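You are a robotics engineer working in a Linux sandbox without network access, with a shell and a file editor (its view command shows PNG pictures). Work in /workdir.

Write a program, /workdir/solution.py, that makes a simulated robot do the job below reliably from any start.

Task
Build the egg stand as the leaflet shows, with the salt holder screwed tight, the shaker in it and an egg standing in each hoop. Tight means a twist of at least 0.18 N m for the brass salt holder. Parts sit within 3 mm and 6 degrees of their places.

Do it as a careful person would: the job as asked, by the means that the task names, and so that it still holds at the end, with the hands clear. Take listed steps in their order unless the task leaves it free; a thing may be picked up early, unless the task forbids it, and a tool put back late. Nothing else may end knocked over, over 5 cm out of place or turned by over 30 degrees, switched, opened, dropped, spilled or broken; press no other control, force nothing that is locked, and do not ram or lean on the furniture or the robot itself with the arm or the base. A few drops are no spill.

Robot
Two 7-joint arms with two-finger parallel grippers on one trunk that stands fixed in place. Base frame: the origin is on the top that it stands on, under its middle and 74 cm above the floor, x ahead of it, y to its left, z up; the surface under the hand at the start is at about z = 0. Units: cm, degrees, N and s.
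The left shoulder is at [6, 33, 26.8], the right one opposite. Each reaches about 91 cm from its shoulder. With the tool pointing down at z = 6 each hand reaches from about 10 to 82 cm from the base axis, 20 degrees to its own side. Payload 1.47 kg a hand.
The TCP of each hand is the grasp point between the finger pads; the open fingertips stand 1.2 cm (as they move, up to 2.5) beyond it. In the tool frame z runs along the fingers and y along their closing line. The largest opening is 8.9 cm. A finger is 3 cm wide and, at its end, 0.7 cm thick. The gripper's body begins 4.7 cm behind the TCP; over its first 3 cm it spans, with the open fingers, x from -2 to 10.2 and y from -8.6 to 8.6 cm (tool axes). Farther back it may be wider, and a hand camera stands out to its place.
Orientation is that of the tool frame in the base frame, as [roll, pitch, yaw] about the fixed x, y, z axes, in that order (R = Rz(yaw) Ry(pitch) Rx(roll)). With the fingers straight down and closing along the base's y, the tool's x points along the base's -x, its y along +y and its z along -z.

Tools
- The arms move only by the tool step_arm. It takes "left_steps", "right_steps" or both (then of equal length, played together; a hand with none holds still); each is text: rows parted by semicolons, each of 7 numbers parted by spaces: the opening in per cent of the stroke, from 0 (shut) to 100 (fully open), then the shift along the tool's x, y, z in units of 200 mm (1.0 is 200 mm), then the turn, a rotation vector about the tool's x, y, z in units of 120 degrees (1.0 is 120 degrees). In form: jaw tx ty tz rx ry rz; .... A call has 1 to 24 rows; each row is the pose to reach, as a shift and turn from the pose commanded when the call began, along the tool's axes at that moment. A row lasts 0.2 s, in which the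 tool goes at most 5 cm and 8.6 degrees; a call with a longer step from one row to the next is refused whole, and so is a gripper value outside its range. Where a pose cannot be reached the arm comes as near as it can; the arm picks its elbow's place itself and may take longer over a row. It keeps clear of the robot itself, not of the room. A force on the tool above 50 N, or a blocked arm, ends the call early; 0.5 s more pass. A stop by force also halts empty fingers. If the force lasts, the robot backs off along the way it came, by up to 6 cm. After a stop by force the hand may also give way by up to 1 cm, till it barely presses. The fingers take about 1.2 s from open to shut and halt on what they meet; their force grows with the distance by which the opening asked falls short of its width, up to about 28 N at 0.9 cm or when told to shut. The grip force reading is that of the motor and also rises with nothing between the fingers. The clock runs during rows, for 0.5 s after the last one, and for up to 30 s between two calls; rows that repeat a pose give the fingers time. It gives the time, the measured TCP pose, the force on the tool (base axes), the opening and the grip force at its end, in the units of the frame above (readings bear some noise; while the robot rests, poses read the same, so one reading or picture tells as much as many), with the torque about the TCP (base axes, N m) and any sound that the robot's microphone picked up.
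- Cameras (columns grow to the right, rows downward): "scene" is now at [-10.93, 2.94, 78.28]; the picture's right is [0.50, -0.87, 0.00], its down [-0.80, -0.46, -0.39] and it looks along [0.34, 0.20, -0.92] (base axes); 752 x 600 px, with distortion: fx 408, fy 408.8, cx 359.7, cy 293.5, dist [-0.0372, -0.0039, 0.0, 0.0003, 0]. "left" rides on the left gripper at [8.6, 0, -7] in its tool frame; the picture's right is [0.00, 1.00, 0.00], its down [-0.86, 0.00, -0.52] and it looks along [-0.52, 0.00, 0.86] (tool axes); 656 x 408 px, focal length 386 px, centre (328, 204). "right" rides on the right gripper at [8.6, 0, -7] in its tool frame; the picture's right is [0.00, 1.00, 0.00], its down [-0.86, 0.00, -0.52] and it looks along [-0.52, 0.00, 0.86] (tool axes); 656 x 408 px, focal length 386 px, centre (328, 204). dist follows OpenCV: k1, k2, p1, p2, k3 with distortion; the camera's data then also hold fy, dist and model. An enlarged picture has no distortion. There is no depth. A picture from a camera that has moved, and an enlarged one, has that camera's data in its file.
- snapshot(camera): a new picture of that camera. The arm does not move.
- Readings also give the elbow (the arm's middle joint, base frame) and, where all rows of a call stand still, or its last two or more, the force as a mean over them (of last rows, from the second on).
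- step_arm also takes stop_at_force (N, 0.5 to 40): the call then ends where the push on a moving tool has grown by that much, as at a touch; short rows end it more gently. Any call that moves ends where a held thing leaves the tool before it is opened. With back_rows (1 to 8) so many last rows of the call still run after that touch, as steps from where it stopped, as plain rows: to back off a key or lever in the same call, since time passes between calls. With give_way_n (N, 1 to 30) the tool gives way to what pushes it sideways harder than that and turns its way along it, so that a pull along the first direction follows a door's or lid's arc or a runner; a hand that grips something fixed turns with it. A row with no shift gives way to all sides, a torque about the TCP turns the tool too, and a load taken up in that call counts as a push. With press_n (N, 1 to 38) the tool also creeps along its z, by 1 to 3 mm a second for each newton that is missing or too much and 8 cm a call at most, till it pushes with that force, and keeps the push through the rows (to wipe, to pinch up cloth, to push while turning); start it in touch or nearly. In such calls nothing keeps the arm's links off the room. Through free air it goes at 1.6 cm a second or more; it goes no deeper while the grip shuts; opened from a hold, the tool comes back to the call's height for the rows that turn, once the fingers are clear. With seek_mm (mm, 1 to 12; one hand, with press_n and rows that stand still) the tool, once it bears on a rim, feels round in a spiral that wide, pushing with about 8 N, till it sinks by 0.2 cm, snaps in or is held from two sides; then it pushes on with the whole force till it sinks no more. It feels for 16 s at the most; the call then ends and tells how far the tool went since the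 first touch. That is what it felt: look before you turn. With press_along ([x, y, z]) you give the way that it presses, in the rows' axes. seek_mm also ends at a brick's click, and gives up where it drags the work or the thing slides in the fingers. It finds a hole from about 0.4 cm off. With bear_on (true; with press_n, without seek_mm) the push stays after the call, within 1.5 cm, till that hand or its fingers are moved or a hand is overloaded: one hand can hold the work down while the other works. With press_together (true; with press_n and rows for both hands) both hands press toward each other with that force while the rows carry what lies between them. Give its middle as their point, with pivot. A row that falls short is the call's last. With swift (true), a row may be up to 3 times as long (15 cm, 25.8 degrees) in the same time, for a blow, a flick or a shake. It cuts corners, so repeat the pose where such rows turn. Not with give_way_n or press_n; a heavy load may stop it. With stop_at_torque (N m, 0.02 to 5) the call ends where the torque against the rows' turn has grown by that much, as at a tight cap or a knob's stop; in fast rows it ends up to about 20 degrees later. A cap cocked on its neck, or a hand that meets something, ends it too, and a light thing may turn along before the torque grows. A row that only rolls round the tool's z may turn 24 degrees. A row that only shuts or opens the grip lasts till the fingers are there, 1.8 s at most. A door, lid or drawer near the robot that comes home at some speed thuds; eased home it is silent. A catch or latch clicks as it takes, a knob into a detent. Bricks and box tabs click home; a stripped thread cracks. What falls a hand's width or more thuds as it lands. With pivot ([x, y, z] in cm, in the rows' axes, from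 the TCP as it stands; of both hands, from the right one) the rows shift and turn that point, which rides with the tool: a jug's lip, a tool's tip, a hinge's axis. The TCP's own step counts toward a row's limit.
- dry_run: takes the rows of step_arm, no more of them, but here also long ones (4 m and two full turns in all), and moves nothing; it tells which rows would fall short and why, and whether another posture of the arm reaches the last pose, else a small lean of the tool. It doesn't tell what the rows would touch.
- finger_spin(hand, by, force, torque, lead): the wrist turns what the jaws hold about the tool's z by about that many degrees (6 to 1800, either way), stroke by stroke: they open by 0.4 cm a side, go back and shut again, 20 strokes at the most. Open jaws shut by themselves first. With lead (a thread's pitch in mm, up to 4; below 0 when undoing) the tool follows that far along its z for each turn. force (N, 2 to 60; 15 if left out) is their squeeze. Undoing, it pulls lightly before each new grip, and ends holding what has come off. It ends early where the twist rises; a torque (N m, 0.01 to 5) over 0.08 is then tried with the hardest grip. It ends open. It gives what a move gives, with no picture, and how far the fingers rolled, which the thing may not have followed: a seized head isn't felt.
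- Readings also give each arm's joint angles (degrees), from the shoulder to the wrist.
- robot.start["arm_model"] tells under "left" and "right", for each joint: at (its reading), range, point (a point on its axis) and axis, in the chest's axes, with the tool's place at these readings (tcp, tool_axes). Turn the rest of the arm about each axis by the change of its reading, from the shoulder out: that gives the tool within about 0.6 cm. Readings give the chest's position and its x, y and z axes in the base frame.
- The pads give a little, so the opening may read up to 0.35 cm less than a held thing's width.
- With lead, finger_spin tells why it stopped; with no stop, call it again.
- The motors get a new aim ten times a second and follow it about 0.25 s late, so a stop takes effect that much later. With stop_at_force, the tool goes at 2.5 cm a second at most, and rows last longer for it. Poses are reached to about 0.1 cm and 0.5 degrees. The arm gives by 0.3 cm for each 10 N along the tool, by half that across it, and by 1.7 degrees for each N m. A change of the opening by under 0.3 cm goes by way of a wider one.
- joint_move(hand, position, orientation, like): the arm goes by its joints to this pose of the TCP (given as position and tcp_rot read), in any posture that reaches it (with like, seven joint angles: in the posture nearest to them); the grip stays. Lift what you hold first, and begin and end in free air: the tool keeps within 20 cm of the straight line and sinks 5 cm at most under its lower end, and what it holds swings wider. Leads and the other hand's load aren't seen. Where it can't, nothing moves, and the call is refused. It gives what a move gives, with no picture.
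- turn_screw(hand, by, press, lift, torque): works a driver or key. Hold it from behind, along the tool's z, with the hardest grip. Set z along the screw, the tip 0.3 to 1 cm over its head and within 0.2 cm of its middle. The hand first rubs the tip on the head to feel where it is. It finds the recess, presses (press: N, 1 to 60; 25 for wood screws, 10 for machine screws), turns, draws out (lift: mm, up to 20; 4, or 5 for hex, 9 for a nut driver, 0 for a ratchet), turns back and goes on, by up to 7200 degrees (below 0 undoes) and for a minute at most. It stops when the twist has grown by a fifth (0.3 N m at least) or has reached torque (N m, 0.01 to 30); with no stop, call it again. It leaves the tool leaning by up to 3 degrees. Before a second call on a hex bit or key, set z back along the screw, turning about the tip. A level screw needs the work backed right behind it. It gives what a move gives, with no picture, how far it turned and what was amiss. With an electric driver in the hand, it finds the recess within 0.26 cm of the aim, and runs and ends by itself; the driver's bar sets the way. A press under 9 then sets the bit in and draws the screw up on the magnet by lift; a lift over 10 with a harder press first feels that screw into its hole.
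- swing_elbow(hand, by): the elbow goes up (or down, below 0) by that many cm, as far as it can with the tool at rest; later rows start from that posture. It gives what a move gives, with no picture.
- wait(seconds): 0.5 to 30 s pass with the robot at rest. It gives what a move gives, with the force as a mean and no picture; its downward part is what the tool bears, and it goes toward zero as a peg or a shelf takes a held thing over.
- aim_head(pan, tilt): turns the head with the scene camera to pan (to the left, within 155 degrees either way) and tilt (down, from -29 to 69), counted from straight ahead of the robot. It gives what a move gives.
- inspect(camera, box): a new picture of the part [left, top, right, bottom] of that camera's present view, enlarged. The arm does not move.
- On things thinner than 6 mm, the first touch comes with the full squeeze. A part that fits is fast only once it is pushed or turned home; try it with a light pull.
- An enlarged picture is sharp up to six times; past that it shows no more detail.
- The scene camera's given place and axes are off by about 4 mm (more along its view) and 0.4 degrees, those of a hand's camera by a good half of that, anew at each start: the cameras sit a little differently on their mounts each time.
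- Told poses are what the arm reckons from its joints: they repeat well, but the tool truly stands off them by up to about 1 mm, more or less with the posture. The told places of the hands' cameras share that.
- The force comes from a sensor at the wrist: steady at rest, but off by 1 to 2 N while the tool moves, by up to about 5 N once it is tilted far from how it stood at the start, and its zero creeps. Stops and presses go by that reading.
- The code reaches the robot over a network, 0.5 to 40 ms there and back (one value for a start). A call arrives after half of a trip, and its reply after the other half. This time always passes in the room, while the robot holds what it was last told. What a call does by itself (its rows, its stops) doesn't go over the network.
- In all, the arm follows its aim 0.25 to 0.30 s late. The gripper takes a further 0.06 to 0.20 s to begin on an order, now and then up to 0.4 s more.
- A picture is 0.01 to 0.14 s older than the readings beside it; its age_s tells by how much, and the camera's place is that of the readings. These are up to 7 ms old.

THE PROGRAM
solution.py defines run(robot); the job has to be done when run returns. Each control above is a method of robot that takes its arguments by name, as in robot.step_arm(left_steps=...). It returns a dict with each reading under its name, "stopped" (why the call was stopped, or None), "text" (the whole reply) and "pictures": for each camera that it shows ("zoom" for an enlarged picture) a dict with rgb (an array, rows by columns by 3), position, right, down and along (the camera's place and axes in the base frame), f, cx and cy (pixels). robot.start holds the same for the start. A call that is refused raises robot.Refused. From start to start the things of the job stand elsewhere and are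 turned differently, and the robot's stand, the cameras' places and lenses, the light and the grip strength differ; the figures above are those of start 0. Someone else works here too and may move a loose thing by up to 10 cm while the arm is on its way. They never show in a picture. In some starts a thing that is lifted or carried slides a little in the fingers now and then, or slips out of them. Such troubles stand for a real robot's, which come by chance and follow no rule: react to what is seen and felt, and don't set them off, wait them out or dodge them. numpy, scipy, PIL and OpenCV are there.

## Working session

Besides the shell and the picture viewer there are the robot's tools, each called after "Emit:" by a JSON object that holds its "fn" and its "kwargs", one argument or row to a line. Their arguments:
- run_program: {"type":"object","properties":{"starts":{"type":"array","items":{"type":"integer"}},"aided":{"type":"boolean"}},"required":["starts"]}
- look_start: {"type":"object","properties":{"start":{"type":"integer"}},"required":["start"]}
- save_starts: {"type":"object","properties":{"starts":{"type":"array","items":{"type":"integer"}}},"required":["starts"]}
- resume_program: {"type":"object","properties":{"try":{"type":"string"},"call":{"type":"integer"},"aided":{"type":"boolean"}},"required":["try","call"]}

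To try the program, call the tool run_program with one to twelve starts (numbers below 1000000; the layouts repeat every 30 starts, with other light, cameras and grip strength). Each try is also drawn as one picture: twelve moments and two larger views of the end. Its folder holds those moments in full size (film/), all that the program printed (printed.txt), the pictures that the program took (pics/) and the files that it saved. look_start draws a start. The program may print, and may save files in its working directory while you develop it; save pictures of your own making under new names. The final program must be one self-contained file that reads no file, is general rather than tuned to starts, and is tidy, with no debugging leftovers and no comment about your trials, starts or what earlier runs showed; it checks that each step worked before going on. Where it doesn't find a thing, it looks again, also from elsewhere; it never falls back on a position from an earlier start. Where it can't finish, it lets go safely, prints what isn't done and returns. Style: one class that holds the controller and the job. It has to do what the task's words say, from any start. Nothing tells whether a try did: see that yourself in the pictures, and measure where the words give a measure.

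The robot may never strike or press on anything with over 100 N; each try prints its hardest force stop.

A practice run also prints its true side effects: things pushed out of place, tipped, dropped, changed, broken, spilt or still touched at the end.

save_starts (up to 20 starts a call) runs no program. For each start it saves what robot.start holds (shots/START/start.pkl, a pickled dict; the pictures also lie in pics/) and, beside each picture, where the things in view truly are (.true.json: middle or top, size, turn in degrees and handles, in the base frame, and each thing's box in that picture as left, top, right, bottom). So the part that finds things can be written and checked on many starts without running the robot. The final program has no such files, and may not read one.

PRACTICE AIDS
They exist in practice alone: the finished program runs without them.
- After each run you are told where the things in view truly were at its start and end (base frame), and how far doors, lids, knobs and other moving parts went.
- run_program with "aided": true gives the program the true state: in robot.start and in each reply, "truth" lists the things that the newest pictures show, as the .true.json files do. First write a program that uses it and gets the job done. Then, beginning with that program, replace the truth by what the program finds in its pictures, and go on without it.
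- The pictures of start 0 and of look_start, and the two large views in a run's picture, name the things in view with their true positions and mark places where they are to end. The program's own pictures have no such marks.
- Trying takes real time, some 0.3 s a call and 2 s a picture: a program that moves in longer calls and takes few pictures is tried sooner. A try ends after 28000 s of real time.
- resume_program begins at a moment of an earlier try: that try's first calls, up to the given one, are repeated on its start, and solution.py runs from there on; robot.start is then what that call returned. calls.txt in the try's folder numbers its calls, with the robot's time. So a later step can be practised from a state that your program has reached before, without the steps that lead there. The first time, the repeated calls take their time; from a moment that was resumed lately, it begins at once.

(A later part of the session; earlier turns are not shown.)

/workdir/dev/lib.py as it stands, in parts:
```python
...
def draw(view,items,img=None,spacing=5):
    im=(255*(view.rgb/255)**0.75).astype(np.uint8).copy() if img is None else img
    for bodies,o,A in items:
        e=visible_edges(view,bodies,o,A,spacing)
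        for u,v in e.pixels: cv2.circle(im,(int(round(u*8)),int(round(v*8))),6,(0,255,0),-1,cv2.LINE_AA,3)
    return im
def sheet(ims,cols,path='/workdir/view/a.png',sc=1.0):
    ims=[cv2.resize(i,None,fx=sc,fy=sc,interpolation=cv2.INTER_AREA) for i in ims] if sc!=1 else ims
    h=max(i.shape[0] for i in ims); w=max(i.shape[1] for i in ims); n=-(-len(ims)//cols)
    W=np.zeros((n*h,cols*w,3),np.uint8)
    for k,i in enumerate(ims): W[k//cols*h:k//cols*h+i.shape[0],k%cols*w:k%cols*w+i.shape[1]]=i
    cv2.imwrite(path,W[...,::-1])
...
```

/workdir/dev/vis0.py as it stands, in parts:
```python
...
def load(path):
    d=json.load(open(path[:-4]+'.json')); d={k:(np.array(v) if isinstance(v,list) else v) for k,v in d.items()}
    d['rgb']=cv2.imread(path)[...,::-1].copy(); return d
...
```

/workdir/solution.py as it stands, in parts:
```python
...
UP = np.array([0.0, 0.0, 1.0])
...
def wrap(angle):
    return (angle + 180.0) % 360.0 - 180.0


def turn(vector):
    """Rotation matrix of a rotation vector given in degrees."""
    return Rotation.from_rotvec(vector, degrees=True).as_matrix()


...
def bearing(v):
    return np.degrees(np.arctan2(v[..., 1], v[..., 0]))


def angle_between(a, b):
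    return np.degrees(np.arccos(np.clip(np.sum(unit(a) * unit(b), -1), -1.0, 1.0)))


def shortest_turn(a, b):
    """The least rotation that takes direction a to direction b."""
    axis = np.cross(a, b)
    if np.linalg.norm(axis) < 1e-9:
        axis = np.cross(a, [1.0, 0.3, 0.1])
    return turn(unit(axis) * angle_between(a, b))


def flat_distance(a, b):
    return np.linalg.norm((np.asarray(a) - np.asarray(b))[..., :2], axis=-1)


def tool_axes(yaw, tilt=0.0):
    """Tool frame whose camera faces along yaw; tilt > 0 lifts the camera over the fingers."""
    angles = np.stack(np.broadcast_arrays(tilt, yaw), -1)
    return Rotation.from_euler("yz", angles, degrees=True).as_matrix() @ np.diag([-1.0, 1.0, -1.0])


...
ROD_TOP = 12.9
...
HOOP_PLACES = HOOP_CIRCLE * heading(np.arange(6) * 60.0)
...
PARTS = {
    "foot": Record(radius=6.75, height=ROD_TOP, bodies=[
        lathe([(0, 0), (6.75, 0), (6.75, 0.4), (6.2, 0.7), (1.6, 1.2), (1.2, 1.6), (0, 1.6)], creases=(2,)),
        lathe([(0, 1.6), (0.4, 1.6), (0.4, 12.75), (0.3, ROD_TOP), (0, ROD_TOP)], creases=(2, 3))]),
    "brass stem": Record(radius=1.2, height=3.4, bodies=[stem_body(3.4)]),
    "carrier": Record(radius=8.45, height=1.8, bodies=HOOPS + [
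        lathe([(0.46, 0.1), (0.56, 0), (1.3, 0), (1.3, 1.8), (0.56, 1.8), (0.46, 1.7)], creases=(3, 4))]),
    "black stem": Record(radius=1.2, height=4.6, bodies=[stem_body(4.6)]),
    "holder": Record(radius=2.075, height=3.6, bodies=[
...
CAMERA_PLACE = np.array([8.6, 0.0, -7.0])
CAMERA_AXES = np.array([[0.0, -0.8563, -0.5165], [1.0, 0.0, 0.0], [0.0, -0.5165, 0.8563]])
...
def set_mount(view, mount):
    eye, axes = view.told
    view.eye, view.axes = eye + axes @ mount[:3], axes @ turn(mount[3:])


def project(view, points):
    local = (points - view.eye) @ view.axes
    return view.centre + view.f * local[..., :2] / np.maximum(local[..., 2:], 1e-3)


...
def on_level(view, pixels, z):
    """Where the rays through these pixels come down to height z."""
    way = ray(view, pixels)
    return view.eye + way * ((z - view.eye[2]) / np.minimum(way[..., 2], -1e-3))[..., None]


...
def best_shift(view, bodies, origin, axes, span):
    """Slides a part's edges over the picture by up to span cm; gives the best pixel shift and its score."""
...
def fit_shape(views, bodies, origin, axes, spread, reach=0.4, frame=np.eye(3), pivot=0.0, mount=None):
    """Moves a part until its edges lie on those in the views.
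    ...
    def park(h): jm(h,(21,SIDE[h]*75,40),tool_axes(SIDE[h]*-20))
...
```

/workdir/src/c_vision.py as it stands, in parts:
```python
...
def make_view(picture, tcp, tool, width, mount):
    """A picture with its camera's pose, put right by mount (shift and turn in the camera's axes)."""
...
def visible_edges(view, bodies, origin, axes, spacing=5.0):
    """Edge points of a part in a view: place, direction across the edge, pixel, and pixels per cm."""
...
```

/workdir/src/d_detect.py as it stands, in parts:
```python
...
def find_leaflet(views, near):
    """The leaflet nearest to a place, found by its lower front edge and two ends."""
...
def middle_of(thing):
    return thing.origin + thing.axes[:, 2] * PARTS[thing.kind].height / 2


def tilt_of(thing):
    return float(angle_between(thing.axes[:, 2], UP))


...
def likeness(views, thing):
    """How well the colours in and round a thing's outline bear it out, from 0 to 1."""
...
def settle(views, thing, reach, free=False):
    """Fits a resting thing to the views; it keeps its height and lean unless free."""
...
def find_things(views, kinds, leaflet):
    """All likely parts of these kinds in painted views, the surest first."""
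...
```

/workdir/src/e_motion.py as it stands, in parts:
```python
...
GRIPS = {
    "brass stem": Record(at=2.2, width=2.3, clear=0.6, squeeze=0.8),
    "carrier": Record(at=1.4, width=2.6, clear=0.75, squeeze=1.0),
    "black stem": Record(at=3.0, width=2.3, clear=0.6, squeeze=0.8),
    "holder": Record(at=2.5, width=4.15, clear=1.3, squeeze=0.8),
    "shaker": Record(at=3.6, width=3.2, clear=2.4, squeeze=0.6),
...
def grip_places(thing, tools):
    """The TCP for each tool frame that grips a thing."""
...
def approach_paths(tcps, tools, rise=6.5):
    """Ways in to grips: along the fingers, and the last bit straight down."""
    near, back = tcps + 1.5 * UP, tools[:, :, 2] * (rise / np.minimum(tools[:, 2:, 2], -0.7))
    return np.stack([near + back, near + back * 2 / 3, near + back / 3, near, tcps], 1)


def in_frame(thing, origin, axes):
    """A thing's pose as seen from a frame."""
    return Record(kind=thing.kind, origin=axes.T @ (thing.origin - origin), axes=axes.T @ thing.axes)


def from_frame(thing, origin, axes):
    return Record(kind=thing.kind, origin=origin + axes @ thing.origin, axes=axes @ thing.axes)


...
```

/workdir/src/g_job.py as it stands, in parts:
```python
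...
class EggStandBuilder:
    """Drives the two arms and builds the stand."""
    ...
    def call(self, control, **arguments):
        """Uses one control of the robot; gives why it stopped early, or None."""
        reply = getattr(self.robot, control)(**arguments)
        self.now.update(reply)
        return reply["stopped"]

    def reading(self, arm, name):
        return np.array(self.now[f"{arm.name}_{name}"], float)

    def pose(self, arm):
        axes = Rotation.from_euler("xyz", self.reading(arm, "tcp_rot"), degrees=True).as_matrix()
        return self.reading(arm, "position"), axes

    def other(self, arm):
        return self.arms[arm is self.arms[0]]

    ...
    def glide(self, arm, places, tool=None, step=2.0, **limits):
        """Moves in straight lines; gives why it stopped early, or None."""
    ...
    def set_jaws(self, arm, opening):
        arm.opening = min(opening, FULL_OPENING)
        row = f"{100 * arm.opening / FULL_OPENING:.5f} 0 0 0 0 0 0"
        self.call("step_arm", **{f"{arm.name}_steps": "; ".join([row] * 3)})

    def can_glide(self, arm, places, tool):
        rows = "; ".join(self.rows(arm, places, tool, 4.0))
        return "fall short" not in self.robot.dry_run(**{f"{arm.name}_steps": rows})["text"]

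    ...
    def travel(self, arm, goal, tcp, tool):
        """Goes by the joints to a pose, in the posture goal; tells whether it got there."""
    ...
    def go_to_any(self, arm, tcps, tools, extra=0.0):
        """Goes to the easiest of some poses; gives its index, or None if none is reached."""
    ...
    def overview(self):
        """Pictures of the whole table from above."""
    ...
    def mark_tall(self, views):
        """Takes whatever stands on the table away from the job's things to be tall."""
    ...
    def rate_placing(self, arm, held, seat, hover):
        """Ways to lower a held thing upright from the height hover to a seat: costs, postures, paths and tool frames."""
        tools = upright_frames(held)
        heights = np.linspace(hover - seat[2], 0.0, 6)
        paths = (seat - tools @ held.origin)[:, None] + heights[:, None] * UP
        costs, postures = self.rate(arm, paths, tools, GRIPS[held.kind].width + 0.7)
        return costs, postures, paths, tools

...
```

```bash
cd /workdir && cat > src/h_work.py <<'E'

    def survey(self):
        """Looks over the table and notes what is where."""
        views = self.overview()
        if self.stand is None:
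            self.stand = find_things(views, ["foot"], None)[0]
            self.leaflet = find_leaflet(views, self.stand.origin)
            self.loose = find_things(views, ["egg"], self.leaflet)
            self.mark_tall(views)
            for arm in sorted(self.arms, key=lambda a: a.parked):
                self.calibrate(arm)
            for view in views:
                set_mount(view, view.arm.mount)
        self.loose = find_things(views, list(SEATS), self.leaflet)
        self.mark_tall(views)

    def stand_bodies(self):
        """The foot and all that is on it, as bodies in the foot's frame."""
        return PARTS["foot"].bodies + [Record(**{**vars(body), "at": body.at + thing.origin})
                                       for thing in self.fitted for body in PARTS[thing.kind].bodies]

    def sight(self, views, thing):
        """A thing as the views show it, near where it was thought to be."""
        middle, view = middle_of(thing), views[0]
        shift, _ = best_shift(view, PARTS[thing.kind].bodies, thing.origin, thing.axes, 1.2)
        moved = on_level(view, project(view, middle) + shift, middle[2]) - middle
        seen = settle(views, Record(kind=thing.kind, origin=thing.origin + moved, axes=thing.axes), 0.3)
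        seen.score = seen.support * likeness(views, seen)
        return seen

    def pick(self, plan, thing):
        """Takes a thing as planned; tells whether the hand now holds it."""
        arm, grip = plan.arm, GRIPS[thing.kind]
        self.park(self.other(arm))
        self.set_jaws(arm, plan.opening)
        if not self.travel(arm, plan.posture, plan.path[0], plan.tool):
            self.shunned.append((arm.name, plan.path[-1], plan.tool))
            return False
        seen = self.sight([self.picture(arm)], thing)
        if seen.score < 0.4:
            return False
        tool = turn(wrap(bearing(seen.axes[:, 0]) - bearing(thing.axes[:, 0])) * UP) @ plan.tool
        vars(thing).update(vars(seen))
        path = approach_paths(grip_places(thing, tool[None]), tool[None])[0]
        if not self.can_glide(arm, path, tool):
            self.shunned.append((arm.name, plan.path[-1], plan.tool))
            return False
        self.glide(arm, path[0], tool)
        stopped = self.glide(arm, path[-2:], tool, step=0.5, stop_at_force=5.0)
        if stopped:
            return False
        self.set_jaws(arm, grip.width - grip.squeeze)
        arm.held = in_frame(thing, *self.pose(arm))
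        arm.held.origin[1] -= (arm.held.origin + grip.at * arm.held.axes[:, 2])[1]
        self.loose = [other for other in self.loose if other is not thing]
        self.glide(arm, path[[-2, 0]], tool)
        return True

    def check_grip(self, arm, view):
        held = from_frame(arm.held, view.tcp, view.tool)
        spin = 3.0 if held.kind == "carrier" else 0.0
        held.origin, held.axes, support = fit_shape([view], PARTS[held.kind].bodies, held.origin, held.axes,
                                                    [0.2, 0.05, 0.1, 0.7, 2.0, spin], 0.25, view.tool, GRIPS[held.kind].at)
        arm.held = in_frame(held, view.tcp, view.tool)
        return support

    def check_stand(self, view):
        spin = 3.0 if any(thing.kind == "carrier" for thing in self.fitted) else 0.0
        origin, axes, support = fit_shape([view], self.stand_bodies(), self.stand.origin * [1, 1, 0], self.stand.axes,
                                          [0.3, 0.3, 0.08, 0, 0, spin], 0.35)
        self.stand.origin, self.stand.axes = origin, axes
        return support

    def lower(self, arm, seat, height, step, force):
        """Lowers the held thing, upright over a seat, till its underside is at height; tells whether it touched."""
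        tool = self.pose(arm)[1]
        tool = shortest_turn(tool @ arm.held.axes[:, 2], UP) @ tool
        return self.glide(arm, [*seat[:2], height] - tool @ arm.held.origin, tool, step, stop_at_force=force) is not None

    def put(self, arm, spots, hover):
        """Puts the held thing on the stand, at the easiest of some spots."""
        kind = arm.held.kind
        options = [self.rate_placing(arm, arm.held, self.stand.origin + self.stand.axes @ spot, hover) for spot in spots]
        which = np.argmin([option[0].min() for option in options])
        costs, postures, paths, tools = options[which]
        best, spot = np.argmin(costs), spots[which]
        if not np.isfinite(costs[best]) or not self.travel(arm, postures[best], paths[best, 0], tools[best]):
            raise RuntimeError("no way to the seat")
        view = self.picture(arm)
        self.check_grip(arm, view)
        self.check_stand(view)
        seat = self.stand.origin + self.stand.axes @ spot
        self.lower(arm, seat, hover - 0.7, 0.5, 6.0)
        if kind in ("brass stem", "carrier", "black stem", "holder"):
            self.lower(arm, seat, ROD_TOP + 0.4, 0.5, 5.0)
            touched = self.lower(arm, seat, ROD_TOP - 0.8, 0.1, 3.0)
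            if touched and kind != "holder":
                raise RuntimeError("blocked on the rod")
        if kind == "holder":
            self.screw(arm)
        else:
            self.lower(arm, seat, seat[2] + 0.5, 0.5, 8.0)
            self.lower(arm, seat, seat[2] - 0.4, 0.06, 2.0)
        thing = from_frame(arm.held, *self.pose(arm))
        if kind == "carrier":
            self.stand.axes = turn(bearing(thing.axes[:, 0]) * UP)
        self.set_jaws(arm, GRIPS[kind].width + 0.7)
        arm.held = None
        self.fitted.append(Record(kind=kind, origin=spot, axes=np.eye(3)))
        self.glide(arm, self.pose(arm)[0] + (hover - seat[2]) * UP)
        self.check_stand(self.picture(arm))

    def screw(self, arm):
        for _ in range(4):
            self.call("finger_spin", hand=arm.name, by=1200, lead=1.25, torque=0.3, force=15)

    def install(self, kind, spots):
        hover = {"egg": 12.0, "shaker": 18.0}.get(kind, ROD_TOP + 3.0)
        for _ in range(4):
            for thing in [t for t in self.loose if t.kind == kind]:
                plan = self.plan(thing, self.stand.origin + self.stand.axes @ spots[0], hover, kind == "holder")
                if plan is not None:
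                    break
            else:
                raise RuntimeError(f"no way to take the {kind}")
            if self.pick(plan, thing):
                self.put(plan.arm, spots, hover)
                return
        raise RuntimeError(f"could not take the {kind}")

    def build(self):
        for arm in self.arms:
            self.glide(arm, self.pose(arm)[0] * [1, 1, 0] + 40.0 * UP, step=4.0)
        self.survey()
        for kind in ("brass stem", "carrier", "black stem", "holder", "shaker"):
            self.install(kind, [SEATS[kind] * UP])
        for _ in range(6):
            spots = [spot for spot in HOOP_PLACES + SEATS["egg"] * UP
                     if all(flat_distance(spot, thing.origin) > 1.0 for thing in self.fitted)]
            self.install("egg", spots)
        for arm in self.arms:
            self.park(arm)


def run(robot):
    EggStandBuilder(robot).build()
E
cat > dev/log.py <<'E'


# ======== development wrapper
import pickle, time, traceback, copy
np.set_printoptions(precision=2, suppress=True, linewidth=200)
NAMES={'egg stand foot':'foot','short brass stem':'brass stem','egg carrier':'carrier','long black stem':'black stem','brass salt holder':'holder','blue salt shaker':'shaker','boiled egg':'egg'}
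def brief(t): return None if t is None else dict(kind=t.kind,origin=np.array(t.origin),axes=np.array(t.axes))
class Spy:
    def __init__(s,robot): s.r=robot; s.start=robot.start; s.Refused=robot.Refused; s.truth=None; s.pic=None; s.n=0; s.all={}
    def __getattr__(s,name):
        def f(**kw):
            s.n+=1
            try: r=getattr(s.r,name)(**kw)
            except s.Refused as e: print(s.n,'REFUSED',name,e); raise
            if name in('snapshot','inspect'):
                s.truth=r.get('truth'); s.pic=list(r['pictures'].values())[0]
                for t in s.truth or []: s.all[(t['name'],tuple(t['centre']))]=t
            elif name=='dry_run':
                if 'fall short' in r['text']: print(s.n,'DRY',r['text'][:300])
            else:
                h=kw.get('hand') or ('left' if 'left_steps' in kw else 'right')
                lim={k:v for k,v in kw.items() if k not in('hand','left_steps','right_steps','position','orientation','like')}
                if name!='joint_move' or r['stopped']:
                    print(f"   {s.n} t{r['time']:.0f} {name} {h[0]} {lim or ''} p{r[h+'_position']} F{r.get(h+'_mean force') or r[h+'_force']} M{r[h+'_moment']} w{r[h+'_width']} g{r[h+'_finger_force']} {r['stopped'] or ''}")
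                if name=='joint_move':
                    d=np.abs(np.array(r[h+'_joint angles'])-kw['like']).max()
                    if d>8: print(s.n,'POSTURE',np.round(kw['like']),r[h+'_joint angles'])
                extra=[l for l in r['text'].split('\n') if not l.startswith(('left_','right_','time','chest','head','truth','['))and l.strip()]
                if extra and (name not in('step_arm','joint_move') or any('sound' in l or 'hear' in l for l in extra)): print('      >',' | '.join(extra)[:500])
            return r
        return f
class Dev(EggStandBuilder):
    shots=[]
    def picture(s,arm,*a,**k):
        v=super().picture(arm,*a,**k)
        import sys
        s.shots.append(dict(n=s.robot.n,by=sys._getframe(1).f_code.co_name,pic=s.robot.pic,tcp=v.tcp,tool=v.tool,width=v.width,hand=arm.name,mount=arm.mount.copy(),wood=arm.wood,
            truth=s.robot.truth,held=brief(arm.held),stand=brief(s.stand),fitted=[brief(t) for t in s.fitted],loose=[brief(t) for t in s.loose],leaflet=s.leaflet and vars(s.leaflet)))
        return v
    def versus(s,thing):
        m=middle_of(thing); T=[t for t in s.robot.truth or [] if NAMES.get(t['name'])==thing.kind]
        out=f'{thing.kind} {m} tilt {tilt_of(thing):.1f}'
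        if not T: return out
        t=min(T,key=lambda t:np.linalg.norm(m-t['centre'])); return out+f" err {m-t['centre']} truetilt {t['tilt']}"
    def calibrate(s,arm):
        r=super().calibrate(arm); print('calib',arm.name,arm.mount,r,s.versus(s.stand)); return r
    def sight(s,views,thing):
        r=super().sight(views,thing); print('sight',r and s.versus(r),r and f'sup {r.support:.2f} score {r.score:.2f}'); return r
    def check_grip(s,arm,view):
        b=copy.deepcopy(arm.held); r=super().check_grip(arm,view)
        if arm.held is not None: print('grip',s.versus(from_frame(arm.held,view.tcp,view.tool)),'moved',middle_of(arm.held)-middle_of(b),f'turned {angle_between(arm.held.axes[:,2],b.axes[:,2]):.1f}',r)
        return r
    def check_stand(s,view):
        r=super().check_stand(view); print('stand',s.versus(s.stand),f'yaw {bearing(s.stand.axes[:,0]):.1f}',r,[(t['name'][:9],t['centre'],t['tilt'],t['yaw']) for t in s.robot.truth or [] if s.fitted and (NAMES.get(t['name'])=='foot' or NAMES.get(t['name'])==s.fitted[-1].kind and flat_distance(t['centre'],s.stand.origin+s.stand.axes@s.fitted[-1].origin)<2)]); return r
    def pick(s,plan,thing):
        print(f'PICK {thing.kind} {thing.origin} {plan.arm.name} cost {plan.cost:.1f} tilt {np.degrees(np.arcsin(plan.tool[2,0])):.0f} yaw {bearing(plan.tool[:,1])-90:.0f} q {np.round(plan.posture)}')
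        r=super().pick(plan,thing); print(' picked',r); return r
    def find_way(s,arm,goal):
        r=super().find_way(arm,goal)
        if r is None: print('NO WAY',arm.name,s.reading(arm,'joint angles'),np.round(goal))
        return r
    def survey(s):
        super().survey()
        if TRUE_SURVEY and s.robot.all:
            T=[]
            for t in s.robot.all.values():
                if t['name'] in NAMES and NAMES[t['name']]!='foot' and not any(u['name']==t['name'] and flat_distance(u['centre'],t['centre'])<1 for u in T): T.append(t)
            s.loose=[]
            for t in T:
                k=NAMES[t['name']]; A=turn(t['yaw']*UP)@turn([0,t['tilt'],0.]); o=np.array(t['centre'])-A[:,2]*PARTS[k].height/2
                s.loose.append(Record(kind=k,origin=o*[1,1,t['tilt']>0 or o[2]>0.2],axes=A,score=1.))
        print('survey',[(t.kind,np.round(middle_of(t)[:2]).tolist(),round(t.score,2),round(tilt_of(t))) for t in s.loose])
TRUE_SURVEY=True
def run(robot):
    d=Dev(Spy(robot))
    try: d.build()
    except Exception: print(traceback.format_exc())
    finally:
        print('end t',d.now['time'],'cpu',time.process_time()); pickle.dump(d.shots,open('shots.pkl','wb'))
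E
cat src/*.py dev/log.py > solution.py && python3 -c "import solution" && echo ok
```

```text
ok
```

Emit:
{"fn": "run_program", "kwargs": {
  "starts": [11,22],
  "aided": true
}}

```text
start 11: the program ran to its end; ended at 132 s after 54 calls; force stops 0; side effects: egg stem low is still touched; picture: runs/009_start11/film.png
truly, at the start (base frame, cm): egg stand foot middle [38.4, 5.2, 6.5], turned -172.0 degrees; short brass stem middle [14.3, -17.9, 1.7], turned 173.0 degrees; egg carrier middle [38.7, -16.4, 0.9], turned 59.0 degrees; long black stem middle [20.2, -2.2, 2.3], turned 25.0 degrees; blue salt shaker middle [14.1, 4.4, 3.2], turned 147.0 degrees; boiled egg middle [46.9, 41.1, 2.9], turned -27.0 degrees; boiled egg middle [9.1, 15.0, 2.9], turned 34.0 degrees; boiled egg middle [16.5, 20.5, 2.9], turned -81.0 degrees; boiled egg middle [42.1, 21.8, 2.9], turned 76.0 degrees; boiled egg middle [51.5, 32.9, 2.9], turned -133.0 degrees; boiled egg middle [31.7, 21.0, 2.9], turned 69.0 degrees; brass salt holder middle [21.8, 13.1, 1.8], turned 121.0 degrees; egg stand leaflet middle [61.9, 7.0, 13.3], turned -90.0 degrees; pulp egg flat middle [32.0, 33.0, 0.9], turned -90.0 degrees; yellow scrap tray middle [43.0, -36.0, 1.3], turned -90.0 degrees
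truly, at the end (base frame, cm): egg stand foot middle [38.4, 5.2, 6.5], turned -172.0 degrees; short brass stem middle [38.3, 5.3, 14.5], turned 172.0 degrees; egg carrier middle [38.7, -16.4, 0.9], turned 59.0 degrees; long black stem middle [20.2, -2.2, 2.3], turned 25.0 degrees; blue salt shaker middle [14.1, 4.4, 3.2], turned 147.0 degrees; boiled egg middle [46.9, 41.1, 2.9], turned -27.0 degrees; boiled egg middle [9.1, 15.0, 2.9], turned 34.0 degrees; boiled egg middle [16.5, 20.5, 2.9], turned -81.0 degrees; boiled egg middle [42.1, 21.8, 2.9], turned 76.0 degrees; boiled egg middle [51.5, 32.9, 2.9], turned -133.0 degrees; boiled egg middle [31.7, 21.0, 2.9], turned 69.0 degrees; brass salt holder middle [21.8, 13.1, 1.8], turned 121.0 degrees; egg stand leaflet middle [61.9, 7.0, 13.3], turned -90.0 degrees; pulp egg flat middle [32.0, 33.0, 0.9], turned -90.0 degrees; peg board middle [26.0, -68.5, 1.0], turned -90.0 degrees; yellow scrap tray middle [43.0, -36.0, 1.3], turned -90.0 degrees
k stem', [20.0, -2.0], 1.0, 0), ('shaker', [14.0, 4.0], 1.0, 0), ('egg', [47.0, 41.0], 1.0, 0), ('egg', [9.0, 15.0], 1.0, 0), ('egg', [16.0, 20.0], 1.0, 0), ('egg', [42.0, 22.0], 1.0, 0), ('egg', [52.0, 33.0], 1.0, 0), ('egg', [32.0, 21.0], 1.0, 0), ('holder', [22.0, 13.0], 1.0, 0)]
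PICK brass stem [ 14.3 -17.9  -0. ] left cost 1.9 tilt 30 yaw 15 q [  65.   20.    0.  112.   35.   59. -122.]
   40 t113 step_arm l  p[38.41, 5.15, 19.13] F[0.23, 0.18, 0.08] M[-0.02, 0.03, 0.0] w3.92 g0.0 
sight brass stem [ 14.23 -17.78   1.69] tilt 0.0 err [-0.07  0.12 -0.01] truetilt 0 sup 0.95 score 0.95
   44 t117 step_arm l  p[18.55, -16.66, 11.55] F[0.5, 1.3, 0.3] M[-0.16, 0.04, 0.08] w3.92 g0.0 
   45 t120 step_arm l {'stop_at_force': 5.0} p[14.83, -17.68, 5.06] F[0.5, 1.4, 0.1] M[-0.18, 0.06, 0.09] w3.92 g0.0 
   46 t122 step_arm l {'stop_at_force': 5.0} p[15.0, -17.56, 3.49] F[0.3, 1.3, -0.2] M[-0.17, 0.05, 0.09] w3.92 g0.0 
   47 t123 step_arm l  p[15.01, -17.58, 3.62] F[0.38, 1.64, 1.2] M[-0.15, 0.07, 0.08] w2.12 g22.8 
   48 t124 step_arm l  p[14.9, -17.52, 4.96] F[0.6, 1.4, -0.8] M[-0.18, 0.07, 0.09] w2.12 g22.0 
   49 t126 step_arm l  p[18.6, -16.52, 11.53] F[0.6, 1.5, -1.2] M[-0.18, 0.09, 0.08] w2.12 g22.2 
 picked True
grip brass stem [38.38  5.38 17.63] tilt 1.3 err [-0.02  0.08  0.03] truetilt 0 moved [ 0.01  0.07 -0.01] turned 1.1 0.7960895895957947
stand foot [38.18  5.29  6.45] tilt 0.0 err [-0.22  0.09 -0.05] truetilt 0 yaw -0.0 0.5758841037750244 []
   52 t128 step_arm l {'stop_at_force': 6.0} p[38.95, 5.38, 18.77] F[0.4, 1.4, -0.5] M[-0.17, 0.02, 0.1] w2.12 g21.9 
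   53 t130 step_arm l {'stop_at_force': 5.0} p[39.02, 5.48, 16.89] F[0.5, 1.2, -0.6] M[-0.15, 0.03, 0.08] w2.12 g21.6 
   54 t132 step_arm l {'stop_at_force': 3.0} p[39.03, 5.51, 16.41] F[1.7, 1.6, -0.3] M[-0.17, -0.02, 0.1] w2.12 g22.2 stopped in row 9 (left hand): the force on the tool changed by as much as was asked; the commanded pose now lies on the row's line, as far along as the tool got
Traceback (most recent call last):
  File "solution.py", line 1359, in run
    try: d.build()
         ~~~~~~~^^
  File "solution.py", line 1273, in build
    self.install(kind, [SEATS[kind] * UP])
    ~~~~~~~~~~~~^^^^^^^^^^^^^^^^^^^^^^^^^^
  File "solution.py", line 1264, in install
    self.put(plan.arm, spots, hover)
    ~~~~~~~~^^^^^^^^^^^^^^^^^^^^^^^^
  File "solution.py", line 1235, in put
    raise RuntimeError("blocked on the rod")
RuntimeError: blocked on the rod

end t 131.9 cpu 41.38746538

start 22: the program ran to its end; ended at 133 s after 56 calls; force stops 0; side effects: egg stem low is still touched; picture: runs/009_start22/film.png
truly, at the start (base frame, cm): egg stand foot middle [35.0, -14.2, 6.5], turned -85.0 degrees; short brass stem middle [28.2, -0.1, 1.7], turned -91.0 degrees; egg carrier middle [38.6, -35.5, 0.9], turned -30.0 degrees; long black stem middle [48.1, -14.4, 2.3], turned 104.0 degrees; blue salt shaker middle [24.1, -5.2, 3.2], turned -96.0 degrees; boiled egg middle [16.6, -10.6, 2.9], turned -172.0 degrees; boiled egg middle [23.8, 5.3, 2.9], turned -14.0 degrees; boiled egg middle [46.4, -4.2, 2.9], turned -177.0 degrees; boiled egg middle [9.6, -3.3, 2.9], turned 152.0 degrees; boiled egg middle [37.0, 21.0, 3.2], turned -9.0 degrees; boiled egg middle [38.5, 1.3, 2.9], turned 58.0 degrees; brass salt holder middle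 [16.4, -17.3, 1.8], turned -155.0 degrees; egg stand leaflet middle [61.2, -11.6, 13.3], turned -91.0 degrees; pulp egg flat middle [32.3, 15.6, 0.9], turned -101.0 degrees
truly, at the end (base frame, cm): egg stand foot middle [35.0, -14.2, 6.5], turned -85.0 degrees; short brass stem middle [35.0, -14.2, 14.4], turned -82.0 degrees; egg carrier middle [38.6, -35.5, 0.9], turned -30.0 degrees; long black stem middle [48.1, -14.4, 2.3], turned 104.0 degrees; blue salt shaker middle [24.1, -5.2, 3.2], turned -96.0 degrees; boiled egg middle [16.6, -10.6, 2.9], turned -172.0 degrees; boiled egg middle [23.8, 5.3, 2.9], turned -14.0 degrees; boiled egg middle [46.4, -4.2, 2.9], turned -177.0 degrees; boiled egg middle [9.6, -3.3, 2.9], turned 152.0 degrees; boiled egg middle [37.0, 21.0, 3.2], turned -9.0 degrees; boiled egg middle [38.5, 1.3, 2.9], turned 58.0 degrees; brass salt holder middle [16.4, -17.3, 1.8], turned -155.0 degrees; egg stand leaflet middle [61.2, -11.6, 13.3], turned -91.0 degrees; pulp egg flat middle [32.3, 15.6, 0.9], turned -101.0 degrees; peg board middle [26.0, -88.5, 1.0], turned -90.0 degrees; new red seal middle [25.0, -59.0, 0.4], turned -90.0 degrees
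14.0], 1.0, 0), ('shaker', [24.0, -5.0], 1.0, 0), ('egg', [17.0, -11.0], 1.0, 0), ('egg', [24.0, 5.0], 1.0, 0), ('egg', [46.0, -4.0], 1.0, 0), ('egg', [10.0, -3.0], 1.0, 0), ('egg', [37.0, 21.0], 1.0, 0), ('egg', [38.0, 1.0], 1.0, 0), ('holder', [16.0, -17.0], 1.0, 0)]
PICK brass stem [28.2 -0.1  0. ] left cost 1.9 tilt 30 yaw 15 q [  38.   12.    0.  122.   26.   67. -141.]
   42 t115 step_arm l  p[34.97, -14.23, 19.01] F[-0.15, 0.02, -0.07] M[0.01, -0.01, 0.0] w3.87 g0.0 
sight brass stem [28.06 -0.12  1.69] tilt 0.0 err [-0.14 -0.02 -0.01] truetilt 0 sup 0.92 score 0.92
   46 t117 step_arm l  p[32.33, 1.1, 11.56] F[0.1, -0.3, 0.9] M[0.02, -0.08, -0.01] w3.87 g0.2 
   47 t121 step_arm l {'stop_at_force': 5.0} p[28.84, 0.11, 4.93] F[-0.2, -0.2, 1.0] M[0.01, -0.11, 0.01] w3.87 g0.1 
   48 t122 step_arm l {'stop_at_force': 5.0} p[28.79, -0.03, 3.6] F[-0.1, -0.1, 1.1] M[0.0, -0.1, 0.01] w3.87 g0.0 
   49 t124 step_arm l  p[28.84, 0.06, 3.56] F[-0.24, -0.29, 1.17] M[0.01, -0.1, 0.01] w2.12 g16.8 
   50 t124 step_arm l  p[28.71, 0.13, 5.03] F[0.1, -0.5, 0.0] M[0.04, -0.07, -0.01] w2.12 g16.1 
   51 t126 step_arm l  p[32.49, 1.02, 11.56] F[-0.1, -0.4, -0.1] M[0.04, -0.09, -0.01] w2.12 g16.4 
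 picked True
grip brass stem [ 34.98 -14.27  17.51] tilt 0.6 err [-0.12 -0.07 -0.09] truetilt 0 moved [-0.09  0.01  0.01] turned 0.7 0.7340392470359802
stand foot [ 34.81 -14.29   6.45] tilt 0.0 err [-0.19 -0.09 -0.05] truetilt 0 yaw -0.0 0.6100637316703796 []
   54 t129 step_arm l {'stop_at_force': 6.0} p[35.49, -13.89, 18.83] F[0.0, -0.3, -0.2] M[0.03, -0.06, 0.01] w2.12 g16.7 
   55 t130 step_arm l {'stop_at_force': 5.0} p[35.49, -13.89, 16.91] F[-0.3, -0.4, 0.0] M[0.05, -0.11, 0.02] w2.12 g16.9 
   56 t133 step_arm l {'stop_at_force': 3.0} p[35.56, -13.88, 16.29] F[0.8, 0.9, -1.1] M[-0.01, -0.09, 0.04] w2.12 g16.4 stopped in row 9 (left hand): the force on the tool changed by as much as was asked; the commanded pose now lies on the row's line, as far along as the tool got
Traceback (most recent call last):
  File "solution.py", line 1359, in run
    try: d.build()
         ~~~~~~~^^
  File "solution.py", line 1273, in build
    self.install(kind, [SEATS[kind] * UP])
    ~~~~~~~~~~~~^^^^^^^^^^^^^^^^^^^^^^^^^^
  File "solution.py", line 1264, in install
    self.put(plan.arm, spots, hover)
    ~~~~~~~~^^^^^^^^^^^^^^^^^^^^^^^^
  File "solution.py", line 1235, in put
    raise RuntimeError("blocked on the rod")
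RuntimeError: blocked on the rod

end t 132.8 cpu 41.872706695
```

```bash
cd /workdir && grep -h calib runs/009*/printed.txt; cat >> dev/lib.py <<'E'
def shots(run):
    out=[]
    for d in pickle.load(open(glob.glob(f'/workdir/runs/{run}*/shots.pkl')[0],'rb')):
        v=make_view(d['pic'],d['tcp'],d['tool'],d['width'],d['mount']); v.d=Record(**d)
        for k in ('held','stand'):
            if d[k]: setattr(v.d,k,Record(**d[k]))
        v.d.fitted=[Record(**t) for t in d['fitted']]; v.d.loose=[Record(**t) for t in d['loose']]
        out.append(v)
    return out
def crop(view,items,at,rad,size=420,gamma=0.7,spacing=4):
    c=project(view,np.array(at,float)); r=rad*view.f/np.linalg.norm(at-view.eye); k=size/2/r
    M=np.array([[k,0,size/2-k*c[0]],[0,k,size/2-k*c[1]]])
    im=cv2.warpAffine((255*(view.rgb/255)**gamma).astype(np.uint8),M,(size,size),flags=cv2.INTER_CUBIC)
    for bodies,o,A in items:
        e=visible_edges(view,bodies,o,A,spacing)
        for u,v in e.pixels@M[:,:2].T+M[:,2]: cv2.circle(im,(int(round(u*8)),int(round(v*8))),7,(0,255,0),-1,cv2.LINE_AA,3)
    return im
E
rm -f view/a.png; cat > /tmp/q.py <<'E'
exec(open('dev/lib.py').read())
V=shots('009_start11'); print([(v.d.n,v.d.by) for v in V])
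ims=[draw(V[-1],[(PARTS['foot'].bodies,np.array([38.4,5.2,0]),np.eye(3))]),draw(V[7],[(PARTS['foot'].bodies,np.array([38.4,5.2,0]),np.eye(3))]),draw(V[-2],[])]
sheet(ims,2)
E
python3 /tmp/q.py
```

```text
calib right [ 0.06  0.18  0.49  0.65 -0.12 -0.09] 0.9158675074577332 foot [38.44  5.19  6.53] tilt 0.0 err [ 0.04 -0.01  0.03] truetilt 0
calib left [-0.03  0.37  0.69  0.8   0.14  0.1 ] 0.9277812242507935 foot [38.34  5.3   6.53] tilt 0.0 err [-0.06  0.1   0.03] truetilt 0
calib right [-0.07 -0.01 -0.17  0.77 -0.26 -0.12] 0.9572222828865051 foot [ 34.97 -14.24   6.48] tilt 0.0 err [-0.03 -0.04 -0.02] truetilt 0
calib left [-0.01  0.18  0.48  0.94 -0.22 -0.15] 0.931309163570404 foot [ 34.93 -14.31   6.48] tilt 0.0 err [-0.07 -0.11 -0.02] truetilt 0
[(7, 'overview'), (9, 'overview'), (12, 'overview'), (14, 'overview'), (20, 'overview'), (22, 'overview'), (24, 'overview'), (26, 'calibrate'), (28, 'calibrate'), (30, 'calibrate'), (35, 'calibrate'), (37, 'calibrate'), (39, 'calibrate'), (42, 'pick'), (51, 'put')]
```

View /workdir/view/a.png

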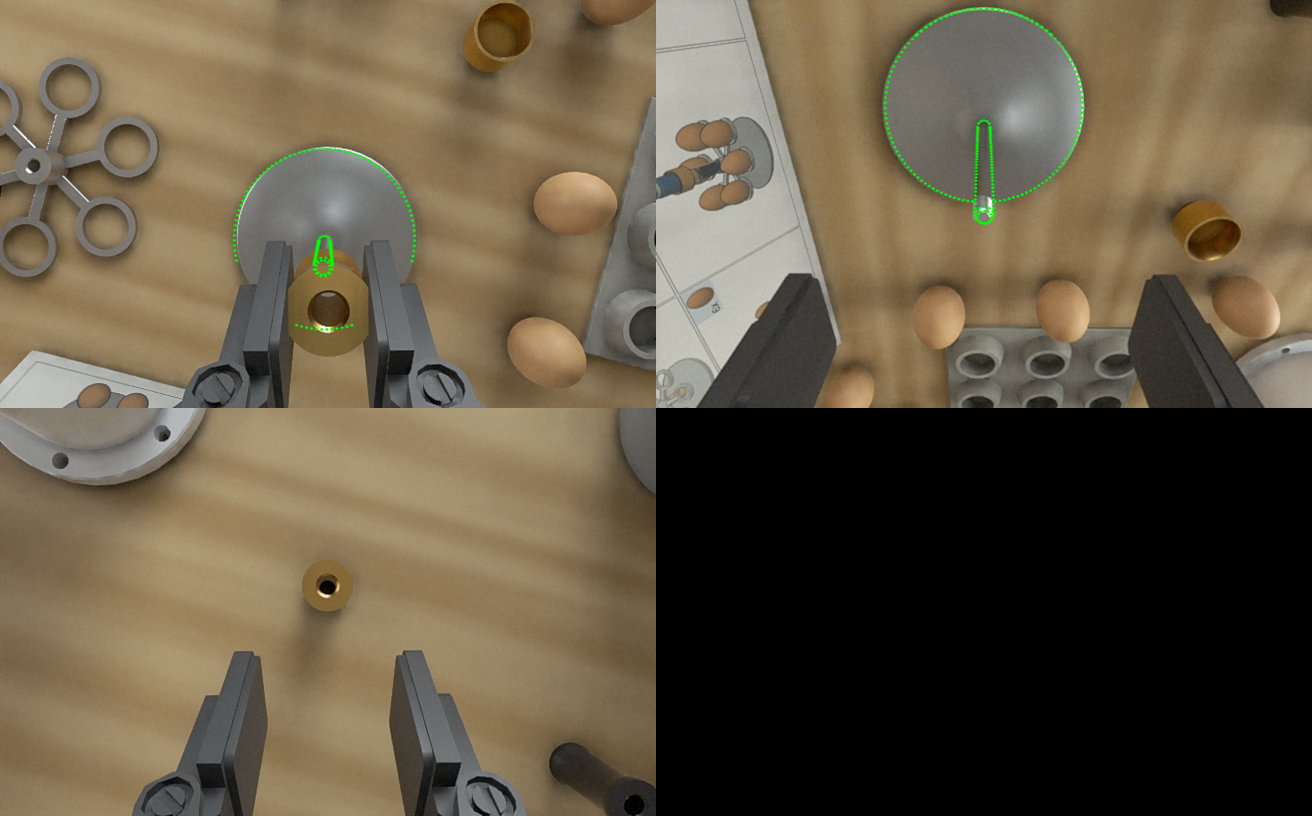

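```bash
cd /workdir && python3 - <<'E'
s=open('dev/log.py').read()
s=s.replace('''def brief(t)''','''import builtins
LOG=[]
def print(*a): LOG.append(' '.join(str(x) for x in a))
def brief(t)''',1)
s=s.replace('''    except Exception: print(traceback.format_exc())
    finally:
        print('end t',d.now['time'],'cpu',time.process_time()); pickle.dump(d.shots,open('shots.pkl','wb'))''','''    except Exception: print(traceback.format_exc())
    finally:
        print('end t',d.now['time'],'cpu',time.process_time()); pickle.dump(d.shots,open('shots.pkl','wb')); open('log.txt','w').write('\\n'.join(LOG)+'\\n')''')
open('dev/log.py','w').write(s)
E
cat > dev/shape_data.py <<'E'
def collect(s):
    for arm in s.arms: s.glide(arm, s.pose(arm)[0]*[1,1,0]+40*UP, step=4.0)
    s.survey(); arm=s.arms[0]; rng=np.random.default_rng(1)
    def look(P,rad,e,d,yaw):
        yaws=yaw+np.arange(0,360,15.); tools=tool_axes(yaws,e-58.9); cam=P-(tools@CAMERA_AXES[:,2])*d
        r=s.go_to_any(arm,cam-tools@CAMERA_PLACE,tools,np.abs(wrap(yaws-yaw))/20)
        if r is not None: s.picture(arm,P,rad); s.shots[-1]['aim']=P
        return r is not None
    F=s.stand.origin*[1,1,0]
    for k,(e,d) in enumerate([(30,30),(45,26),(65,30),(88,30),(50,40),(75,45),(20,32)]):
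        if look(F+5*UP,8.5,e,d,k*100.): s.picture(arm,F+12.5*UP,1.0)
    for k,(e,d) in enumerate([(10,14),(35,14),(60,16),(85,14)]): look(F+12.3*UP,1.0,e,d,k*100.+40)
    look(F+1.5*UP,4,12,26,0.)
    done={}
    for t in s.loose:
        done[t.kind]=done.get(t.kind,0)+1
        if done[t.kind]>(2 if t.kind=='egg' else 1) or t.origin[1]<-22 or t.origin[0]<13: continue
        big=t.kind=='carrier'
        for k,(e,d) in enumerate([(18,20),(35,17),(55,20),(70,30),(88,19),(45,32)]):
            look(middle_of(t),8.8 if big else PARTS[t.kind].height/2+0.9,e,d+6*big,k*130.)
            if big and k in(1,2,4): s.picture(arm,middle_of(t),2.5)
    s.park(arm)
Dev.build=collect
E
cat src/*.py dev/log.py dev/shape_data.py > solution.py
```

```text
(no output)
```

Emit:
{"fn": "run_program", "kwargs": {
  "starts": [41,50,53],
  "aided": true
}}

```text
start 41: the program ran to its end; ended at 321 s after 186 calls; force stops 0; side effects: none; picture: runs/010_start41/film.png
truly, at the start (base frame, cm): egg stand foot middle [38.4, 5.2, 6.5], turned -172.0 degrees; short brass stem middle [14.3, -17.9, 1.7], turned 173.0 degrees; egg carrier middle [38.7, -16.4, 0.9], turned 59.0 degrees; long black stem middle [20.2, -2.2, 2.3], turned 26.0 degrees; blue salt shaker middle [14.1, 4.4, 3.2], turned 147.0 degrees; boiled egg middle [46.9, 41.1, 2.9], turned -27.0 degrees; boiled egg middle [9.1, 15.0, 2.9], turned 34.0 degrees; boiled egg middle [16.5, 20.5, 2.9], turned -81.0 degrees; boiled egg middle [42.1, 21.8, 2.9], turned 76.0 degrees; boiled egg middle [51.5, 32.9, 2.9], turned -133.0 degrees; boiled egg middle [31.7, 21.0, 2.9], turned 69.0 degrees; brass salt holder middle [21.8, 13.1, 1.8], turned 121.0 degrees; egg stand leaflet middle [61.9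, 7.0, 13.3], turned -90.0 degrees; pulp egg flat middle [32.0, 33.0, 0.9], turned -90.0 degrees
truly, at the end (base frame, cm): egg stand foot middle [38.4, 5.2, 6.5], turned -172.0 degrees; short brass stem middle [14.3, -17.9, 1.7], turned 173.0 degrees; egg carrier middle [38.7, -16.4, 0.9], turned 59.0 degrees; long black stem middle [20.2, -2.2, 2.3], turned 26.0 degrees; blue salt shaker middle [14.1, 4.4, 3.2], turned 147.0 degrees; boiled egg middle [46.9, 41.1, 2.9], turned -27.0 degrees; boiled egg middle [9.1, 15.0, 2.9], turned 34.0 degrees; boiled egg middle [16.5, 20.5, 2.9], turned -81.0 degrees; boiled egg middle [42.1, 21.8, 2.9], turned 76.0 degrees; boiled egg middle [51.5, 32.9, 2.9], turned -133.0 degrees; boiled egg middle [31.7, 21.0, 2.9], turned 69.0 degrees; brass salt holder middle [21.8, 13.1, 1.8], turned 121.0 degrees; peg board middle [26.0, -68.5, 1.0], turned -90.0 degrees

start 50: the program ran to its end; ended at 289 s after 166 calls; force stops 0; side effects: none; picture: runs/010_start50/film.png
truly, at the start (base frame, cm): egg stand foot middle [42.2, 5.1, 6.5], turned -8.0 degrees; short brass stem middle [17.2, 2.3, 1.7], turned -31.0 degrees; egg carrier middle [31.9, -17.8, 0.9], turned -74.0 degrees; long black stem middle [28.8, 3.5, 2.3], turned -108.0 degrees; blue salt shaker middle [30.2, 44.7, 3.2], turned 95.0 degrees; boiled egg middle [11.4, 10.6, 2.9], turned -92.0 degrees; boiled egg middle [7.3, 20.0, 2.9], turned 105.0 degrees; boiled egg middle [34.5, 21.0, 2.9], turned -23.0 degrees; boiled egg middle [41.3, 21.9, 2.9], turned 90.0 degrees; boiled egg middle [21.3, 8.5, 2.9], turned -144.0 degrees; boiled egg middle [47.0, 31.1, 2.9], turned 107.0 degrees; brass salt holder middle [16.0,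 -10.4, 1.8], turned -54.0 degrees; egg stand leaflet middle [61.2, 9.2, 13.3], turned -91.0 degrees; pulp egg flat middle [32.0, 33.0, 0.9], turned -90.0 degrees; yellow scrap tray middle [43.0, -36.0, 1.3], turned -90.0 degrees; worn brown seal middle [33.0, -39.0, 0.4], turned -90.0 degrees
truly, at the end (base frame, cm): egg stand foot middle [42.2, 5.1, 6.5], turned -8.0 degrees; short brass stem middle [17.2, 2.3, 1.7], turned -31.0 degrees; egg carrier middle [31.9, -17.8, 0.9], turned -74.0 degrees; long black stem middle [28.8, 3.5, 2.3], turned -108.0 degrees; boiled egg middle [11.4, 10.6, 2.9], turned -92.0 degrees; boiled egg middle [7.3, 20.0, 2.9], turned 105.0 degrees; boiled egg middle [34.5, 21.0, 2.9], turned -23.0 degrees; boiled egg middle [41.3, 21.9, 2.9], turned 90.0 degrees; boiled egg middle [21.3, 8.5, 2.9], turned -144.0 degrees; boiled egg middle [47.0, 31.1, 2.9], turned 107.0 degrees; brass salt holder middle [16.0, -10.4, 1.8], turned -54.0 degrees; peg board middle [26.0, -68.5, 1.0], turned -90.0 degrees

start 53: the program ran to its end; ended at 291 s after 176 calls; force stops 0; side effects: none; picture: runs/010_start53/film.png
truly, at the start (base frame, cm): egg stand foot middle [36.9, 13.4, 6.5], turned -97.0 degrees; short brass stem middle [35.0, 2.4, 1.7], turned 155.0 degrees; egg carrier middle [41.1, -11.8, 0.9], turned -76.0 degrees; long black stem middle [22.2, 16.8, 2.3], turned -26.0 degrees; blue salt shaker middle [21.8, 24.7, 3.2], turned -34.0 degrees; boiled egg middle [42.7, 25.5, 2.9], turned -43.0 degrees; boiled egg middle [49.7, 52.1, 2.9], turned -73.0 degrees; boiled egg middle [11.8, 19.8, 2.9], turned -68.0 degrees; boiled egg middle [54.9, 40.9, 2.9], turned -146.0 degrees; boiled egg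 middle [23.0, 1.8, 2.9], turned -15.0 degrees; brass salt holder middle [11.1, -11.3, 1.8], turned 99.0 degrees; egg stand leaflet middle [61.9, 12.0, 13.3], turned -90.0 degrees; pulp egg flat middle [32.0, 38.0, 0.9], turned -90.0 degrees; yellow scrap tray middle [43.0, -31.0, 1.3], turned -90.0 degrees
truly, at the end (base frame, cm): egg stand foot middle [36.9, 13.4, 6.5], turned -97.0 degrees; short brass stem middle [35.0, 2.4, 1.7], turned 155.0 degrees; egg carrier middle [41.1, -11.8, 0.9], turned -76.0 degrees; long black stem middle [22.2, 16.8, 2.3], turned -26.0 degrees; blue salt shaker middle [21.8, 24.7, 3.2], turned -34.0 degrees; boiled egg middle [42.7, 25.5, 2.9], turned -43.0 degrees; boiled egg middle [49.7, 52.1, 2.9], turned -73.0 degrees; boiled egg middle [11.8, 19.8, 2.9], turned -68.0 degrees; boiled egg middle [54.9, 40.9, 2.9], turned -146.0 degrees; boiled egg middle [23.0, 1.8, 2.9], turned -15.0 degrees; brass salt holder middle [11.1, -11.3, 1.8], turned 99.0 degrees; peg board middle [26.0, -63.5, 1.0], turned -90.0 degrees
```

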